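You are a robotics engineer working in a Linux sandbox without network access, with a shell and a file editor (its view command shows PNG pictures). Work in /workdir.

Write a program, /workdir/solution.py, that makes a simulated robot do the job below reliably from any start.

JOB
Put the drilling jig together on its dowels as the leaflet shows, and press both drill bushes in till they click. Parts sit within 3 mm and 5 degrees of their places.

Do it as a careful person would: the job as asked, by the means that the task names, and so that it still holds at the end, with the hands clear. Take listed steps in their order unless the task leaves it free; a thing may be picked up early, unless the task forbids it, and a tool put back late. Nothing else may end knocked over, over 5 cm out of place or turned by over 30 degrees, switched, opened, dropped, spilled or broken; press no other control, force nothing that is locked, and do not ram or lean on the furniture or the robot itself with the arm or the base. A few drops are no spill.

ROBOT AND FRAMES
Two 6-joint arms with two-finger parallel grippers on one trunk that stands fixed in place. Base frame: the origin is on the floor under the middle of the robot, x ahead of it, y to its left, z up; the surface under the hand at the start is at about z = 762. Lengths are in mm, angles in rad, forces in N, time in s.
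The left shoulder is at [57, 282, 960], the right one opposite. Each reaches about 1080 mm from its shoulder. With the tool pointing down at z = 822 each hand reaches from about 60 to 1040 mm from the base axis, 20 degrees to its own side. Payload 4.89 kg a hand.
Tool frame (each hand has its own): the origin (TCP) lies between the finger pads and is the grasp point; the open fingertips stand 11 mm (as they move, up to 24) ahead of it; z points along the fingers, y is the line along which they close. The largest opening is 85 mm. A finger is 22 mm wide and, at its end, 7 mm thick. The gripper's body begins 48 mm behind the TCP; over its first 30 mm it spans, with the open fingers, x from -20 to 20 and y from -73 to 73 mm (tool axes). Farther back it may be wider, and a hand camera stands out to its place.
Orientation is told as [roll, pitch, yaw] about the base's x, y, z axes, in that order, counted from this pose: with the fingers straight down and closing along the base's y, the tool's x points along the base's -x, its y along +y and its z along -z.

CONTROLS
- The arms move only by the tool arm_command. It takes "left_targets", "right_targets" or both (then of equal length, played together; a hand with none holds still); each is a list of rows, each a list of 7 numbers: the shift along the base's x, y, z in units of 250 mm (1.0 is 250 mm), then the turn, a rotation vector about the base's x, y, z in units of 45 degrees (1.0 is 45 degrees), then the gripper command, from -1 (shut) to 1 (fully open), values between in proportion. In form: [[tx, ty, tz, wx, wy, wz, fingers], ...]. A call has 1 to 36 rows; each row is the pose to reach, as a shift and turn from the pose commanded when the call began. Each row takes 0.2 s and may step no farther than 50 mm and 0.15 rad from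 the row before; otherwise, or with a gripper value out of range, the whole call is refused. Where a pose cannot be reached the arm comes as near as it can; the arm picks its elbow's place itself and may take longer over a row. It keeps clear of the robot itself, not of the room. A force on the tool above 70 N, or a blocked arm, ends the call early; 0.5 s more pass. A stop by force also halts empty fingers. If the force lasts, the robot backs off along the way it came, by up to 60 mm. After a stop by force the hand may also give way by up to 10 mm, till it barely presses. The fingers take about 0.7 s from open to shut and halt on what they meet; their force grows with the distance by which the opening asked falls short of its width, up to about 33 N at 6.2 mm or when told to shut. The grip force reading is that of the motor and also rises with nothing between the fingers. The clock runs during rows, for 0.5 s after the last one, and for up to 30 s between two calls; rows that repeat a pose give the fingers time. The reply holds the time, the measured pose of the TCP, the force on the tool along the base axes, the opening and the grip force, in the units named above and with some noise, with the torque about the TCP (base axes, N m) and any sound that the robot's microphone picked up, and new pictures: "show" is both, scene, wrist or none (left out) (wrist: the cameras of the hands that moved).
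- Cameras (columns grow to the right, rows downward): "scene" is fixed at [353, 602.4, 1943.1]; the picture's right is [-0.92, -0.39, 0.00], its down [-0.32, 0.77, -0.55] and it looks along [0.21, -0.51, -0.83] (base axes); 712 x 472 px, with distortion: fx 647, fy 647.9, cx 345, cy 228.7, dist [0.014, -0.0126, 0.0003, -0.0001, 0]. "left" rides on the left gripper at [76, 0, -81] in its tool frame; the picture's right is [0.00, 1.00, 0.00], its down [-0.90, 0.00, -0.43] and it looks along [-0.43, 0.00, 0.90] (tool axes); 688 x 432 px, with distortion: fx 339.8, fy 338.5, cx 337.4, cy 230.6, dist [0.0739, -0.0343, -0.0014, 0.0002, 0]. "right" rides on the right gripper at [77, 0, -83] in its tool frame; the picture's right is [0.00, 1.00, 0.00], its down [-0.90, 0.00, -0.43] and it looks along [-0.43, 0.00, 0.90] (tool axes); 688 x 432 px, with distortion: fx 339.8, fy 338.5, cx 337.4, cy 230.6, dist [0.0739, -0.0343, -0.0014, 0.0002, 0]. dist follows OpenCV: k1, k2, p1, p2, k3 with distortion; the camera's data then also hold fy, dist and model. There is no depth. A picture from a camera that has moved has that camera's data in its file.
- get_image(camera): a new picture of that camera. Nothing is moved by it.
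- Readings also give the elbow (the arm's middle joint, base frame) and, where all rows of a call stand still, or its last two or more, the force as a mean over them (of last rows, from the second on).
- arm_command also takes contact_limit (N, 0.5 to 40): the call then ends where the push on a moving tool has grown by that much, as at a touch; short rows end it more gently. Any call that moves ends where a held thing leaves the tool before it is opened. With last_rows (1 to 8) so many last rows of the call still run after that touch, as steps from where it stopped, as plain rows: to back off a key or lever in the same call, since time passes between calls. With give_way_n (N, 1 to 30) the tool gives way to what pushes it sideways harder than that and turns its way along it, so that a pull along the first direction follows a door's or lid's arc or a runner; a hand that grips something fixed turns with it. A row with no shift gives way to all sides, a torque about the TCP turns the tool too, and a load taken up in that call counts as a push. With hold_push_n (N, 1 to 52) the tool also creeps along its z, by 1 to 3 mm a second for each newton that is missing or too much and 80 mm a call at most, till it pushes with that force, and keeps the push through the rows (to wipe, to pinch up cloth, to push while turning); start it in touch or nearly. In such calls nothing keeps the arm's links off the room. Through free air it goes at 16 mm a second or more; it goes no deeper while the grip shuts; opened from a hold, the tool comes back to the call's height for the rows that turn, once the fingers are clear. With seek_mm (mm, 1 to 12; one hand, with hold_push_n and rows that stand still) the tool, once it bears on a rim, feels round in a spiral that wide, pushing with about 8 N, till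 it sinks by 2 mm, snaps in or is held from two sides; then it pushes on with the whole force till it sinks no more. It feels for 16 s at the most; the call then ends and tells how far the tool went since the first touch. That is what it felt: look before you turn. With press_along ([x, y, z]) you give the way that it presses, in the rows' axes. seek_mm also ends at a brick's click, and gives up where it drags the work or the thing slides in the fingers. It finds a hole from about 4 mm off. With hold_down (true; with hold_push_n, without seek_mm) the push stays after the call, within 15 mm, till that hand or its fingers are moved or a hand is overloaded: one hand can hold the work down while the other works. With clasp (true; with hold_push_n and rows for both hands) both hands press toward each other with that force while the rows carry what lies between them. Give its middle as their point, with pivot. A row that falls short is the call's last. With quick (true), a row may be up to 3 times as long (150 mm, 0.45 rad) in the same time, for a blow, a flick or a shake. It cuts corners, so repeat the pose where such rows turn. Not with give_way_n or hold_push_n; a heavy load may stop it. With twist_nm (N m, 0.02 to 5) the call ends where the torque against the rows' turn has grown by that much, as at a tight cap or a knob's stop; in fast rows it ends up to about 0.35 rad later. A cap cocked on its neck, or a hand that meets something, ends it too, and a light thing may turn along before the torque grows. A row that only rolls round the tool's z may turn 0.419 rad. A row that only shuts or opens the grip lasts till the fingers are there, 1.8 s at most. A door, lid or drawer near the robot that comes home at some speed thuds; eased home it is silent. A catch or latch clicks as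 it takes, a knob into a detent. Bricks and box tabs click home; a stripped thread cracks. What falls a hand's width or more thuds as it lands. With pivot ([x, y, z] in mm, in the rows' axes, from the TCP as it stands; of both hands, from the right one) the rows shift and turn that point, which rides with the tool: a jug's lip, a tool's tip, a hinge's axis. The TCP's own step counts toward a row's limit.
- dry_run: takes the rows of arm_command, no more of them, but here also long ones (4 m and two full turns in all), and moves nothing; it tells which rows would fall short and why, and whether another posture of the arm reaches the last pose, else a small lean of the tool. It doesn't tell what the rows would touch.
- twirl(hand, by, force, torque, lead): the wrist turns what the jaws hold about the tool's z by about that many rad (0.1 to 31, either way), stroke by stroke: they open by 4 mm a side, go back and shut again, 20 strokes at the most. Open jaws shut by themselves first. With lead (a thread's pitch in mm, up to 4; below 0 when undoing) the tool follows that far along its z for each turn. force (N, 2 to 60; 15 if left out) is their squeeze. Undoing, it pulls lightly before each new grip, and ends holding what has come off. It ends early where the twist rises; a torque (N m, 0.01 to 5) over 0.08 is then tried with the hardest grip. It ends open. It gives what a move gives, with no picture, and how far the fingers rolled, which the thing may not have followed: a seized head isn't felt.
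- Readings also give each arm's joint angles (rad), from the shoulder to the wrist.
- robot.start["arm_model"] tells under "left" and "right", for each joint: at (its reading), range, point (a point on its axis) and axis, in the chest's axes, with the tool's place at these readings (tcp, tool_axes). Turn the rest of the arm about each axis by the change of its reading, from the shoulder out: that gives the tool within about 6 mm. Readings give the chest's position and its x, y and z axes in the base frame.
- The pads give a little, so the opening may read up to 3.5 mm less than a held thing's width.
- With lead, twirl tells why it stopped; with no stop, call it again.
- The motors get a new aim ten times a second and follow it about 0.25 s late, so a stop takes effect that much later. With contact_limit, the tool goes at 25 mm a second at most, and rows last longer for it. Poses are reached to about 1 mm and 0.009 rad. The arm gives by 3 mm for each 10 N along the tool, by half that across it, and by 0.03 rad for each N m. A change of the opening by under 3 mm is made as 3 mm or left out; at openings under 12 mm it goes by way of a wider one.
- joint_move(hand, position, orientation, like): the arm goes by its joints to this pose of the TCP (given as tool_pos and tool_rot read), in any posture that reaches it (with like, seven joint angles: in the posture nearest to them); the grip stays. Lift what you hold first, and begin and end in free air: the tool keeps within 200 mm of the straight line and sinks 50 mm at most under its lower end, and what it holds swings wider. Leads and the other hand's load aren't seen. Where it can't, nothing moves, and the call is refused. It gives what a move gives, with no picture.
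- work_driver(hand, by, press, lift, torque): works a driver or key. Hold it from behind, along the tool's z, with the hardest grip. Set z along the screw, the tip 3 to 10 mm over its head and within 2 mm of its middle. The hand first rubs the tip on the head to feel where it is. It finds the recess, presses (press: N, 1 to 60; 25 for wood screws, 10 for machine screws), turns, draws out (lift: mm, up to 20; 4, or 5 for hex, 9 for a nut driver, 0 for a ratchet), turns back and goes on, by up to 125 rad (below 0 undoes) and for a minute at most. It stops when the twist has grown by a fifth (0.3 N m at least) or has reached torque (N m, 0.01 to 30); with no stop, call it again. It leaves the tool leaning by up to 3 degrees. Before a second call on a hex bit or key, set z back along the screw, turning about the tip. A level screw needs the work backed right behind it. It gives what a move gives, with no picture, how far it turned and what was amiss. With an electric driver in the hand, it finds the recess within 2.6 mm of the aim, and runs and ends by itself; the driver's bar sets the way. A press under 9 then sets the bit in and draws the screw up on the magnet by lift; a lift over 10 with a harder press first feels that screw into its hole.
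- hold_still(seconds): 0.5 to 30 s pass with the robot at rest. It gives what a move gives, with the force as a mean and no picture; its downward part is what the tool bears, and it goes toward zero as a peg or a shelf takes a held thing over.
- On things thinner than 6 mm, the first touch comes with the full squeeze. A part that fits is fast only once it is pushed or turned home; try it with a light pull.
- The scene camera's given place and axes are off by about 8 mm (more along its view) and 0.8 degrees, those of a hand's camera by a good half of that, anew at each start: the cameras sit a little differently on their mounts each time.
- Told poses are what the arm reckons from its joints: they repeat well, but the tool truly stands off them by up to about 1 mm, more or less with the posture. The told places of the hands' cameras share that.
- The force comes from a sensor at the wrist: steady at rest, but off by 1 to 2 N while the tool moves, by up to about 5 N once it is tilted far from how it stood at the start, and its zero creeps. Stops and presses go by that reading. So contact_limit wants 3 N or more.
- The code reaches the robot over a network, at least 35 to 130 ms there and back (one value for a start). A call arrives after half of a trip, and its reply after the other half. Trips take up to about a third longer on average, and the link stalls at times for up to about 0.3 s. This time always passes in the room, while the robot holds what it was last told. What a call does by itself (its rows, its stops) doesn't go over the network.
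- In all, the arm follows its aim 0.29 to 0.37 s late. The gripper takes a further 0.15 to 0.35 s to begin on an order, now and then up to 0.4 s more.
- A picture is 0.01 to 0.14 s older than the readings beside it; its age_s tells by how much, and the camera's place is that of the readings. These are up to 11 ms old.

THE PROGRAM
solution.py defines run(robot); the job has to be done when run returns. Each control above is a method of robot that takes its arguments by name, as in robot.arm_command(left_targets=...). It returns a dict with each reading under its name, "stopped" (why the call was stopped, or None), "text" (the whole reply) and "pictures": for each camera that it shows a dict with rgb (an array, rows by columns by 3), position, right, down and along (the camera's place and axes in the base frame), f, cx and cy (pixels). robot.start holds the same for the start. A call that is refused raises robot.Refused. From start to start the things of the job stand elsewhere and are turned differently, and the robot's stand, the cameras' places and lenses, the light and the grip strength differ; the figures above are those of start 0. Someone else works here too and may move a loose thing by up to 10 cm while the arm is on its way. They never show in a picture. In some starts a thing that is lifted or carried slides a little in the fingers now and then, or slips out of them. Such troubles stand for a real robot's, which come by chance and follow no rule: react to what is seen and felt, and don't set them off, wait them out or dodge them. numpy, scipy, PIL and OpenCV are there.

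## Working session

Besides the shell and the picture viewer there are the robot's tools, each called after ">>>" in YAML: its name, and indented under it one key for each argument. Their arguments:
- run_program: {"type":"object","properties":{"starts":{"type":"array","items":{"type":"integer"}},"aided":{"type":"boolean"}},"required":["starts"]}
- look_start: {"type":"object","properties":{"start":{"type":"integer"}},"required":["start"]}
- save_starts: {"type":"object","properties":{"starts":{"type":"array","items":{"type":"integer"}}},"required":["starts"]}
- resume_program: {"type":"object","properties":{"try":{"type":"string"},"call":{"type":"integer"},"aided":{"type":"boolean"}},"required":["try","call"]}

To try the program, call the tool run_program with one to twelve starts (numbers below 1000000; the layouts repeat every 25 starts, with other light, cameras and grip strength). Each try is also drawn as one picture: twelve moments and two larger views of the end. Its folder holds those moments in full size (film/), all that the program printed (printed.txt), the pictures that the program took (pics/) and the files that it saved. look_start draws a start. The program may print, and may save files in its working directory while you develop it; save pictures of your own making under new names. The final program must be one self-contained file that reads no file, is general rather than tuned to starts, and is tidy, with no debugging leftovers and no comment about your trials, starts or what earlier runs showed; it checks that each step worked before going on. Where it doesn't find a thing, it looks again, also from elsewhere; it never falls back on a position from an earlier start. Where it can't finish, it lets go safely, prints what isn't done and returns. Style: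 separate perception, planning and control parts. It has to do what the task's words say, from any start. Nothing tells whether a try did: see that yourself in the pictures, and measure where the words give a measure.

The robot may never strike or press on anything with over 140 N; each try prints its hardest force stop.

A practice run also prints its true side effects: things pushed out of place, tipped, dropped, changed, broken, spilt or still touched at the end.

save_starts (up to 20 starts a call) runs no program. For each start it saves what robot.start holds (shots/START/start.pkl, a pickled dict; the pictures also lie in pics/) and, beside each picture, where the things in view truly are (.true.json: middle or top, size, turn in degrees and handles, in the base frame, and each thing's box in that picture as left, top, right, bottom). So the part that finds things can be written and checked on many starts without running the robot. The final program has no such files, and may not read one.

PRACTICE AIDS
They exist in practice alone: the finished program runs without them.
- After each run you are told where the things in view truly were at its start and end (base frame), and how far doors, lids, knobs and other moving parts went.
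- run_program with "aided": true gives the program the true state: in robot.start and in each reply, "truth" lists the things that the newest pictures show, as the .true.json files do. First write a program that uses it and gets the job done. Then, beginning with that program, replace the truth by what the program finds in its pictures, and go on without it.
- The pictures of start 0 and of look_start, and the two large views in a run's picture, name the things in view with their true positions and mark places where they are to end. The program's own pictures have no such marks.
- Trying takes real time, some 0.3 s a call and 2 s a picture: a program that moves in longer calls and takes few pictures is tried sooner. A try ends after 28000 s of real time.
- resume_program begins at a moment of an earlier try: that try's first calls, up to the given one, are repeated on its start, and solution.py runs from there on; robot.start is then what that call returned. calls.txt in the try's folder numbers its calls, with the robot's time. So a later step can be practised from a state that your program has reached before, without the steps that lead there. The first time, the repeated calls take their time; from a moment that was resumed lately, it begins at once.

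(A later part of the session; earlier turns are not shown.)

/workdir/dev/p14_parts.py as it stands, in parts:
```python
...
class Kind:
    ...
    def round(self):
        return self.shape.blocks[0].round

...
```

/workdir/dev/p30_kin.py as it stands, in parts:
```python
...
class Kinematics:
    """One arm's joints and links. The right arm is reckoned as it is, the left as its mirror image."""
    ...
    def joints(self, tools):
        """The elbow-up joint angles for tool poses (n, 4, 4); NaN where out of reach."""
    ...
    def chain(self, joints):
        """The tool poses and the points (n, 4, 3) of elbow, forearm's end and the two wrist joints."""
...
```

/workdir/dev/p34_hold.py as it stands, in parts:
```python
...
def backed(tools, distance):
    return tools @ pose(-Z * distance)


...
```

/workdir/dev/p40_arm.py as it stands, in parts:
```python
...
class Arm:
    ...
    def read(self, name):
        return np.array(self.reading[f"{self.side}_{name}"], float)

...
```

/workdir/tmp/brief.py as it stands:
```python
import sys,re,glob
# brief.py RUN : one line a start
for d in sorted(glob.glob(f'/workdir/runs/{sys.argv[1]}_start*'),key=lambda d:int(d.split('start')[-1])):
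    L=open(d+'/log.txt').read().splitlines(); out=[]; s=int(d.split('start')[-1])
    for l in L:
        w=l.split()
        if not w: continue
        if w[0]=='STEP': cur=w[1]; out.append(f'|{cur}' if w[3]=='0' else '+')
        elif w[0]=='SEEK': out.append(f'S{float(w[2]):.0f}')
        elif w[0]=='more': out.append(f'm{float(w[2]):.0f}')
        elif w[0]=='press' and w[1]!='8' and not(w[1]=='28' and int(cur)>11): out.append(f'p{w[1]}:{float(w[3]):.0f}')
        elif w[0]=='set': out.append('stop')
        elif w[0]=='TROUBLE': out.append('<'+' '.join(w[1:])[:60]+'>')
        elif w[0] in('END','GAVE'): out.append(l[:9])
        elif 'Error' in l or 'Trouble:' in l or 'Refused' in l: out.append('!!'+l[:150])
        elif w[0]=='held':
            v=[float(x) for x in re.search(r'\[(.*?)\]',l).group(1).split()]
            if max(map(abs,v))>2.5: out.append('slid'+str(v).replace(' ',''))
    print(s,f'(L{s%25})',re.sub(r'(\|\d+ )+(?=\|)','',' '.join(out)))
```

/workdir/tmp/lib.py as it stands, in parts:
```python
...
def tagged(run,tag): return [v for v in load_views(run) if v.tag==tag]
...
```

```bash
cd /workdir; python tmp/brief.py 015; for s in 29 28 75 35; do echo == $s; ls runs/015_start$s; tail -3 runs/015_start$s/log.txt; tail -3 runs/015_start$s/calls.txt | cut -c1-200; cat runs/015_start$s/printed.txt | tail -5; done; free -m; cat /sys/fs/cgroup/memory.max /sys/fs/cgroup/memory.events /sys/fs/cgroup/memory.peak 2>/dev/null; dmesg 2>/dev/null | tail -5
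```

```text
26 (L1) |2 m-1 |7 m9 p55:-0 |9 stop + |12 p55:0 |13 p55:-0 END 916.1
28 (L3) 
29 (L4) |3
30 (L5) |1 S-1 |5 m-0 |7 m0 |12 p55:0 |13 slid[1.3,-0.1,1.5,20.4] stop + <the drill bush isn't where it was> + S1 p55:0 END 952.1
32 (L7) |0 S-1 |1 S-1 |2 S1 |7 m8 p55:-0 |10 slid[-1.4,0.0,3.3,0.4] |11 <the bush bridge slipped out of the fingers> + <the bush bridge slipped out of the fingers> + |12 p55:-0 |13 stop + m-0 END 1001.
33 (L8) |0 S-1 |1 S-1 |7 m-0 |12 m0 p55:1 |13 <the fingers met something on their way to the drill bush> + slid[-3.3,0.0,0.6,1.4] S-1 p55:0 END 942.8
35 (L10) |1 S-1 |2
37 (L12) |4 m-0 |5 m10 p55:-0 |8 m-2 |10 + |11 <the bush bridge slipped out of the fingers> + |12 m1 |13 m0 p55:-0 END 957.3
41 (L16) |0 S-2 |7 m3 p55:-0 |12 m-1 p55:0 |13 stop + <the drill bush isn't where it was> + stop + S1 p55:0 END 973.2
43 (L18) |4 m-0 |5 S-0 |6 m-0 |7 m9 p55:-0 |12 p55:1 |13 p55:-0 END 930.6
44 (L19) |1 S-1 |4 m9 p55:0 |6 m-1 |7 m9 p55:-0 |8 stop + stop + |12 p55:1 |13 p55:0 END 946.9
75 (L0) |0 S1 |2
== 29
calls.txt
film
film.png
log.txt
pics
printed.txt
solution.py
   jig sup 0.96 n 324 [-0.3 -0.1  0.0  0.0  0.0 -0.1]
   check 0.92 n 53 [-0.0 -0.0 -0.0 -0.2  0.1 -0.0] TRUE[-0.5  0.0  0.0] T0
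STEP 3 try 0 t 275 call 129
127 273.4 s arm_command
128 274.6 s arm_command
129 274.9 s get_image
== 28
calls.txt
film
film.png
log.txt
pics
printed.txt
solution.py
  spot dowel 0.54 [-55.0 238.0   6.0] [0.0 0.0 1.0]
  spot dowel 0.52 [-55.0 196.0   6.0] [-0.0  0.0  1.0]
  spot dowel 0.5 [-55.0 280.0   6.0] [ 0.0 -0.0  1.0]
73 109.3 s arm_command
74 110.2 s arm_command
75 110.3 s get_image
== 75
calls.txt
film
film.png
log.txt
pics
printed.txt
solution.py
   jig sup 0.96 n 206 [ 0.0 -0.1  0.1 -0.0 -0.0 -0.1]
   check 0.90 n 70 [ 0.4 -0.4 -0.1  0.2 -0.4 -0.0] TRUE[0.0 0.0 0.0] T0
STEP 2 try 0 t 202 call 103
101 201.0 s arm_command
102 202.3 s arm_command
103 202.6 s get_image
== 35
calls.txt
film
film.png
log.txt
pics
printed.txt
solution.py
   jig sup 0.92 n 194 [ 0.3  0.3 -0.1  0.0 -0.0  0.0]
   check 0.93 n 70 [ 0.5 -0.4 -0.1  0.3 -0.6  0.0] TRUE[ 0.0 -0.0  0.0] T0
STEP 2 try 0 t 179 call 103
101 177.8 s arm_command
102 178.9 s arm_command
103 179.4 s get_image
               total        used        free      shared  buff/cache   available
Mem:            3987         414        3271          13         555        3572
Swap:              0           0           0
```

```bash
cd /workdir; for s in 32 37; do echo == $s; sed -n '/STEP 11 try 0/,/STEP 12 try 0/p' runs/015_start$s/log.txt | grep -v "stock" | cut -c1-190; done; for s in 30 41 33; do echo == $s; sed -n '/STEP 13 try 0/,$p' runs/015_start$s/log.txt | grep -v "push" | cut -c1-190; done
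```

```text
== 32
STEP 11 try 0 t 750 call 360
  take bush bridge right lean 0 skew 0 w 58 cost 0.7 sup 0.90 merit 0.88 [-0.1  1.3  0.2 -0.0 -0.0  0.2] at [ 144.0 -225.0  -18.0] TRUE[0.5 1.1 0.4] T0
   gap 58.1 F [-0.4 -0.5  0.6] off [ 0.2  0.2  0.2 -0.0 -0.1  0.0]
TROUBLE the bush bridge slipped out of the fingers
STEP 11 try 1 t 765 call 367
   jig sup 0.82 n 121 [-0.6 -0.1 -0.1  0.0 -0.0 -0.0]
  spot bush bridge 0.94 [ 143.0 -227.0  -18.0] [-0.0  0.0  1.0]
  take bush bridge right lean 0 skew 0 w 58 cost 0.7 sup 0.90 merit 0.87 [-0.2 -0.0  0.3  0.0  0.1 -0.0] at [ 143.0 -227.0  -18.0] TRUE[0.5 0.4 0.3] T0
   gap 58.1 F [-1.1  0.8  2.9] off [-0.3  0.4 -0.6 -0.1 -0.2  0.0]
TROUBLE the bush bridge slipped out of the fingers
STEP 11 try 2 t 795 call 384
   jig sup 0.80 n 307 [ 0.4 -0.1 -0.1  0.0 -0.0 -0.1]
  spot bush bridge 0.95 [ 144.0 -227.0  -18.0] [-0.0  0.0  1.0]
  take bush bridge right lean 0 skew 0 w 58 cost 0.7 sup 0.90 merit 0.89 [-0.2  0.0  0.2 -0.1  0.1  0.0] at [ 144.0 -227.0  -18.0] TRUE[-0.3  0.2 -0.0] T0
   gap 58.1 F [-0.3 -0.2  0.3] off [ 0.0 -0.4 -0.3  0.1 -0.4  0.1]
   held sup 0.72 n 282 [-1.3  0.1  0.3 -0.3] TRUE[-0.1 -0.5 -0.1] T0  home True lean 0
   jig sup 0.74 n 751 [ 0.1  0.0  0.1 -0.0 -0.0 -0.0]
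   aligned [ 0.5  0.1 16.4 -0.1 -0.3  0.1] entry [-0.0  0.2]
   down h -0.3 [ 0.2 -0.2] F [-0.7 -1.1  3.7]  TRUE[ 0.0 -0.2  0.0] T0
   press 8 h -0.3 [ 0.2 -0.0] F [ 0.4 -0.2  0.8] LIM TRUE[0.0 0.0 0.0] T0
   jig sup 0.81 n 490 [ 0.0  0.2  0.1 -0.0 -0.0 -0.0]
   check 0.93 n 127 [ 0.3 -0.4 -0.1 -0.2  0.3  0.3] TRUE[0.0 0.0 0.0] T0
STEP 12 try 0 t 856 call 419
== 37
STEP 11 try 0 t 771 call 390
  take bush bridge right lean 0 skew 0 w 58 cost 0.5 sup 0.90 merit 0.91 [-0.1  0.4  0.0  0.1 -0.1 -0.1] at [ 181.0 -287.0  -18.0] TRUE[-0.3  0.6  0.3] T0
   gap 58.0 F [-0.6 -1.1  0.5] off [ 0.1 -0.2 -0.0  0.1  0.1  0.1]
TROUBLE the bush bridge slipped out of the fingers
STEP 11 try 1 t 788 call 398
   jig sup 0.81 n 279 [-0.1 -0.0 -0.1  0.0 -0.0  0.1]
  spot bush bridge 0.92 [ 156.0 -278.0  -18.0] [-0.0 -0.0  1.0]
  take bush bridge right lean 0 skew 0 w 58 cost 0.5 sup 0.91 merit 0.92 [-0.1  0.0 -0.0  0.1 -0.1 -0.0] at [ 156.0 -278.0  -18.0] TRUE[0.5 0.9 0.1] T0
   gap 58.0 F [-1.4  0.0  1.2] off [ 0.3 -0.2 -0.5 -0.0  0.1  0.3]
   held sup 0.74 n 308 [-0.1 -0.0  0.6 -0.1] TRUE[-0.6  0.6  0.1] T0  home True lean 0
   jig sup 0.74 n 767 [ 0.1  0.2  0.0  0.0 -0.0 -0.2]
   aligned [ 0.5 -0.4 16.5  0.1  0.0  0.3] entry [-0.3 -0.1]
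   down h -0.7 [0.6 0.1] F [ 0.1 -1.8  3.0]  TRUE[0.3 1.1 0.0] T0
   press 8 h -0.5 [-0.2 -0.2] F [-0.8 -0.4  1.5] LIM TRUE[0.0 0.0 0.0] T0
   jig sup 0.79 n 482 [ 0.1 -0.1 -0.0 -0.0 -0.0  0.0]
   check 0.93 n 122 [-0.3  0.1 -0.1 -0.0  0.1 -0.1] TRUE[0.0 0.0 0.0] T0
STEP 12 try 0 t 845 call 433
== 30
STEP 13 try 0 t 812 call 410
  take drill bush right lean 42 skew 0 w 22 cost 4.6 sup 0.64 merit 0.33 [ 0.3  0.4 -0.3 -0.3 -0.1 -0.0] at [ 138.0 -326.0  -26.0] TRUE[-0.7  0.7 -0.6] T90
   gap 21.7 F [-1.9 -1.9 -0.8] off [-0.5  0.1  0.1  0.1  0.1 -0.0]
   held sup 0.68 n 114 [ 1.3 -0.1  1.5 20.4] TRUE[ 0.3  3.7 -1.4] T3  home False lean 45
   held sup 0.68 n 114 [-0.1 -0.0 -0.2 -0.4] TRUE[ 2.2  1.2 -0.2] T24  home False lean 25
   set at [-239.7 -280.1  -23.7] [-0.0  0.0  1.0] [ 1.4 -2.4  1.7] TRUE[ 2.1  1.3 -0.1] T24
STEP 13 try 1 t 862 call 433
  take drill bush right lean 1 skew 0 w 22 cost 0.7 sup 0.21 merit 0.15 [ 1.1 -0.4  0.1  0.0  0.0  0.0] at [-240.0 -280.0  -25.0] TRUE[5.1 2.9 0.5] T0
TROUBLE the drill bush isn't where it was
STEP 13 try 2 t 866 call 436
   jig sup 0.86 n 8 [ 0.4  0.0  0.1 -0.0  0.0  0.1]
  spot drill bush 0.76 [-232.0 -280.0  -25.0] [-0.0  0.0  1.0]
  take drill bush right lean 0 skew 0 w 22 cost 0.7 sup 0.70 merit 0.75 [-0.1 -0.1  0.0 -0.0 -0.1  0.0] at [-232.0 -280.0  -25.0] TRUE[-0.7  1.9  0.6] T0
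   gap 21.7 F [ 0.0 -0.5  0.8] off [-0.3  0.1  0.1 -0.1  0.0 -0.1]
   held sup 0.77 n 112 [-0.0  0.0 -0.3 -0.5] TRUE[ 1.1  0.8 -0.2] T0  home True lean 0
   jig sup 0.81 n 864 [-0.3 -0.3  0.2  0.0 -0.0  0.0]
   aligned [ 0.8  0.0 13.8  0.1  0.1 -0.2] entry [ 0.5 -0.3]
   down h 9.8 [0.1 0.3] F [-0.7 -0.4  0.3] LIM TRUE[0.5 0.3 9.6] T0
   SEEK h 0.8 [1.2 0.6] F [-3.3 -0.4  6.8] went [1.0, 1.2, 0.0] TRUE[1.5 0.3 1.6] T0
   press 8 h 1.1 [0.4 0.4] F [-0.3 -0.3  1.2] LIM TRUE[2.0 0.0 1.5] T0
   press 55 h 0.1 [0.1 0.1] clicks 1 TRUE[2.0 0.0 0.5] T0
   jig sup 0.72 n 535 [ 0.1 -0.0 -0.1  0.0 -0.0 -0.1]
   check 0.87 n 60 [ 1.2 -0.1  0.0  2.2  1.3  0.0] TRUE[2.0 0.0 0.5] T0
END 952.1
== 41
STEP 13 try 0 t 795 call 417
  take drill bush right lean 60 skew 0 w 22 cost 8.6 sup 0.58 merit 0.45 [ 0.3 -0.6  0.1 -0.0 -0.1  0.2] at [ -31.0 -352.0  -26.0] TRUE[ 0.8 -0.4  0.0] T180
   gap 20.8 F [ 1.5 -0.6  4.1] off [ 0.5 -0.1 -1.3 -0.2  0.1  0.1]
   held sup 0.60 n 152 [-0.5 -0.0 -1.1  0.5] TRUE[ 0.2  0.0 -0.8] T90  home False lean 30
   set at [  79.9 -280.3  -13.1] [ 0.0  1.0 -0.0] [ 0.6 -0.4  0.7] TRUE[-0.1  1.1 -0.0] T90
STEP 13 try 1 t 836 call 433
  take drill bush right lean 45 skew 0 w 22 cost 4.5 sup 0.24 merit 0.21 [ 0.0 -1.1  0.3  3.5  0.0  0.0] at [  80.0 -280.0  -13.0] TRUE[ 1.8  0.8 -1.0] T90
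TROUBLE the drill bush isn't where it was
STEP 13 try 2 t 849 call 436
   jig sup 0.82 n 184 [-0.4  0.1 -0.0  0.0 -0.0 -0.0]
  spot drill bush 0.71 [  83.0 -281.0  -14.0] [ 0.0  1.0 -0.0]
  take drill bush right lean 48 skew 0 w 22 cost 4.6 sup 0.70 merit 0.61 [ 0.1  0.1 -0.1 -0.4 -0.0 -0.0] at [  83.0 -281.0  -14.0] TRUE[-1.0  1.5 -0.5] T90
   gap 21.9 F [0.9 0.7 3.7] off [-0.0  0.3  0.0 -0.0  0.0 -0.1]
   held sup 0.81 n 112 [ 0.1  0.0  0.6 -0.9] TRUE[-1.5  1.7 -1.0] T3  home False lean 45
   set at [  80.1 -280.4  -12.9] [-0.0  0.0  1.0] [2.9 0.1 2.1] TRUE[-1.9  1.2 -0.2] T3
STEP 13 try 3 t 903 call 461
  take drill bush right lean 1 skew 0 w 22 cost 0.6 sup 0.75 merit 0.80 [-1.0  0.3  0.0  0.0 -0.1  0.0] at [  80.0 -280.0  -13.0] TRUE[-0.9  0.9 -0.6] T0
   gap 21.6 F [ 0.5 -0.3  1.3] off [ 0.2  0.0 -0.6  0.1 -0.0  0.0]
   held sup 0.77 n 112 [-0.0  0.1 -0.2 -0.1] TRUE[ 0.1  0.4 -0.7] T1  home True lean 0
   jig sup 0.80 n 822 [ 0.1  0.2  0.0 -0.0 -0.0  0.0]
   aligned [ 0.1 -0.3 13.1 -0.1 -0.1  0.1] entry [ 0.5 -0.3]
   down h 9.7 [ 0.4 -0.4] F [0.0 0.2 0.5] LIM TRUE[0.5 1.3 9.5] T1
   SEEK h 1.0 [0.7 0.4] F [-3.7 -2.9  9.3] went [0.3, 0.9, -0.3] TRUE[0.5 1.3 0.5] T1
   press 8 h 1.5 [ 0.4 -0.1] F [ 0.2 -0.1  1.3] LIM TRUE[1.0 1.0 1.5] T0
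   press 55 h 0.5 [ 0.2 -0.2] clicks 1 TRUE[1.0 1.0 0.5] T0
   jig sup 0.73 n 518 [ 0.5 -0.2  0.2  0.0 -0.0  0.2]
   check 0.92 n 56 [ 0.6  0.2  0.0  0.6 -0.1  0.0] TRUE[1.0 1.0 0.5] T0
END 973.2
== 33
STEP 13 try 0 t 834 call 405
  take drill bush right lean 60 skew 0 w 22 cost 2.4 sup 0.72 merit 0.70 [-0.3 -0.1 -0.9  0.5 -0.1 -0.1] at [-129.0   23.0  -26.0] TRUE[ 0.5  0.1 -0.3] T76
   met [ 2.4 -0.9 -2.1 -0.0  0.0  0.0] [-2.2 -0.4 -1.3]
TROUBLE the fingers met something on their way to the drill bush
STEP 13 try 1 t 848 call 411
   jig sup 0.78 n 1365 [-0.3  0.1  0.3  0.0 -0.0 -0.1]
  stock drill bush 0.65 0.67 [-129.0   23.0  -26.0]
  take drill bush right lean 60 skew 0 w 22 cost 2.4 sup 0.73 merit 0.70 [-0.4 -0.3 -1.0 -0.1 -0.1  0.0] at [-129.0   23.0  -26.0] TRUE[ 0.2  0.1 -0.1] T76
   gap 22.0 F [-2.2 -0.4 -1.7] off [ 2.6 -0.1 -1.5  0.2  0.1  0.2]
   held sup 0.70 n 132 [-3.3  0.0  0.6  1.4] TRUE[-0.7 -2.0  2.1] T3  home True lean 15
   held sup 0.67 n 132 [ 0.0  0.0 -0.1 -0.2] TRUE[-1.4 -1.2  1.7] T3  home True lean 16
   jig sup 0.71 n 1093 [ 0.0 -0.2 -0.1 -0.0  0.0  0.0]
   aligned [ 0.5 -0.1 13.1  0.2 -0.3  0.1] entry [0.4 0.0]
   down h 9.4 [0.2 0.4] F [-0.5  0.3  0.7] hardest press of base, trunk or arm so far: 70 N stops so far: 1 LIM TRUE[-0.4 -2.0 10.4] T3
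   SEEK h -1.1 [ 0.4 -0.4] F [-1.5 -0.1  2.7] went [-0.3, -1.5, -10.2] hardest press of base, trunk or arm so far: 70 N stops so far: 1 it sank and bears again, or is held from two sides TRU
   press 8 h 1.5 [ 0.4 -0.0] F [-0.3 -0.2  1.6] hardest press of base, trunk or arm so far: 70 N stops so far: 1 LIM TRUE[ 1.0 -2.0  1.5] T0
   press 55 h 0.4 [0.0 0.1] clicks 1 TRUE[ 0.0 -1.0  0.5] T0
   jig sup 0.60 n 723 [-0.4 -0.1 -0.1  0.0  0.0  0.1]
   check 0.94 n 56 [ 0.2 -1.2 -0.0  2.8 -1.8  0.0] TRUE[-0.0 -1.0  0.5] T0
END 942.8
```

```bash
cd /workdir; grep -l "hardest press" runs/*/log.txt; cat > tmp/q.py <<'EOF'
exec(open('/workdir/tmp/lib.py').read())
V=tagged('015_start33','take'); S=pickle.loads(pickle.load(open('/workdir/runs/015_start33/snaps.pkl','rb'))[13,0])
k=Kinematics.__new__(Kinematics); k.__dict__.update(S['arms'][1][1]); print(k.__dict__)
v=V[-2]; tool=backed(v.tool,-50); J=k.joints(tool); print(tool,np.degrees(J)); print(k.chain(J)[1])
for run,i in (('015_start41',-4),('015_start41',-2),('015_start30',-3),('015_start26',9),('015_start26',10),('015_start44',8),('015_start44',9),('015_start32',-2),('015_start32',-1)):
    v=tagged(run,'take')[i]; S=pickle.loads(pickle.load(open(f'/workdir/runs/{run}/snaps.pkl','rb'))[13,0])
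    for a in (0,1):
        k.__dict__.update(S['arms'][a][1]); tool=backed(v.tool,-50); J=k.joints(tool); print(run,i,a,np.degrees(J).round(),k.chain(J)[1][0,1:].round().tolist())
EOF
python tmp/q.py; ls runs/015_start33/film; grep -n -A12 "STEP 13 try 0" runs/015_start33/log.txt | head -3; sed -n 405,425p runs/015_start33/calls.txt
```

```text
runs/015_start33/log.txt
{'mirror': array([1., 1., 1.]), 'root': array([  59.9, -420. ,  960.1]), 'upper': np.float64(424.9868878557535), 'fore': np.float64(391.9535126982918), 'aside': np.float64(133.98713999999998), 'wrist': np.float64(99.98254000000001), 'hand': np.float64(242.04507999999998), 'origin': array([[  1.   ,   0.   ,   0.   , 716.247],
       [ -0.   ,   1.   ,   0.   , -19.739],
       [  0.   ,   0.   ,   1.   , 797.35 ],
       [  0.   ,   0.   ,   0.   ,   1.   ]])}
[[   0.499   -0.012    0.867 -152.072]
 [  -0.004   -1.      -0.012   24.417]
 [   0.867    0.002   -0.499  -12.128]
 [   0.       0.       0.       1.   ]] [[  40.484   54.504  111.498  218.567  124.864 -156.503]]
[[[-393.144 -175.703  409.517]
  [-321.049 -114.135   29.203]
  [-408.06   -12.246   29.203]
  [-361.844   27.222  108.593]]]
015_start41 -4 0 [[ 54.  nan  nan  nan 121. -20.]] [[nan, nan, nan], [nan, nan, nan], [nan, nan, nan]]
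015_start41 -4 1 [[-32.  46.  91.  94.  43.  39.]] [[-166.0, -653.0, 173.0], [-95.0, -539.0, 173.0], [-33.0, -578.0, 106.0]]
015_start41 -2 0 [[ 30.  nan  nan  nan  52. 129.]] [[nan, nan, nan], [nan, nan, nan], [nan, nan, nan]]
015_start41 -2 1 [[ 10.  55.  71. 118. 137. -75.]] [[-0.0, -235.0, 179.0], [-23.0, -103.0, 179.0], [74.0, -86.0, 165.0]]
015_start30 -3 0 [[ 43.  nan  nan  nan 116. 140.]] [[nan, nan, nan], [nan, nan, nan], [nan, nan, nan]]
015_start30 -3 1 [[ -19.   69.   36.   84.   53. -115.]] [[29.0, -599.0, 207.0], [72.0, -472.0, 207.0], [160.0, -502.0, 171.0]]
015_start26 9 0 [[ 36.  46.  82. 100. 127. 131.]] [[-158.0, 126.0, 214.0], [-237.0, 18.0, 214.0], [-165.0, -35.0, 168.0]]
015_start26 9 1 [[ 20.  43. 109. 174.  50. -58.]] [[-208.0, -192.0, 130.0], [-253.0, -66.0, 130.0], [-165.0, -35.0, 168.0]]
015_start26 10 0 [[30. 57. 57. 73. 41. 41.]] [[-36.0, 131.0, 233.0], [-103.0, 15.0, 233.0], [-38.0, -23.0, 168.0]]
015_start26 10 1 [[ 17.  45.  77.  63. 101.  -7.]] [[-47.0, -166.0, 254.0], [-86.0, -37.0, 254.0], [-38.0, -23.0, 168.0]]
015_start44 8 0 [[ 29.  55.  65.  92. 127. -49.]] [[-156.0, 103.0, 214.0], [-221.0, -14.0, 214.0], [-143.0, -57.0, 168.0]]
015_start44 8 1 [[ 18.  51.  88. 154.  47. 112.]] [[-192.0, -215.0, 141.0], [-235.0, -88.0, 141.0], [-143.0, -57.0, 168.0]]
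015_start44 9 0 [[ 23.  44.  99. 176.  37. 130.]] [[-267.0, 237.0, 157.0], [-318.0, 113.0, 157.0], [-240.0, 81.0, 211.0]]
015_start44 9 1 [[ 32.  41.  80.  78. 137. -39.]] [[-230.0, -72.0, 279.0], [-302.0, 42.0, 279.0], [-240.0, 81.0, 211.0]]
015_start32 -2 0 [[ 36.  48. 105. 192. 114.  26.]] [[-307.0, 150.0, 99.0], [-386.0, 42.0, 99.0], [-323.0, -4.0, 161.0]]
015_start32 -2 1 [[ 32.  46. 111. 197. 112.  25.]] [[-317.0, -158.0, 97.0], [-388.0, -45.0, 97.0], [-323.0, -4.0, 161.0]]
015_start32 -1 0 [[ 48.  62.  47. 108.  90.  48.]] [[-207.0, -116.0, 242.0], [-307.0, -206.0, 242.0], [-241.0, -280.0, 243.0]]
015_start32 -1 1 [[ -2.  19. 126. 145.  90.  -2.]] [[-345.0, -411.0, 243.0], [-341.0, -277.0, 243.0], [-241.0, -280.0, 243.0]]
00_0s.png
01_23s.png
02_48s.png
03_102s.png
04_136s.png
05_170s.png
06_287s.png
07_359s.png
08_453s.png
09_621s.png
10_767s.png
11_943s.png
168:STEP 13 try 0 t 834 call 405
169-  take drill bush right lean 60 skew 0 w 22 cost 2.4 sup 0.72 merit 0.70 [-0.3 -0.1 -0.9  0.5 -0.1 -0.1] at [-129.0   23.0  -26.0] TRUE[ 0.5  0.1 -0.3] T76
170-   met [ 2.4 -0.9 -2.1 -0.0  0.0  0.0] [-2.2 -0.4 -1.3]
405 834.0 s get_image
406 840.7 s arm_command
407 841.9 s arm_command
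408 842.2 s get_image
409 843.6 s arm_command
410 846.3 s arm_command
411 847.8 s arm_command
412 855.4 s arm_command
413 856.7 s arm_command
414 857.0 s get_image
415 859.9 s arm_command
416 861.0 s arm_command
417 861.4 s get_image
418 864.3 s arm_command
419 865.5 s arm_command
420 865.8 s get_image
421 871.5 s arm_command
422 872.6 s arm_command
423 872.9 s get_image
424 874.4 s arm_command
425 877.0 s arm_command
```

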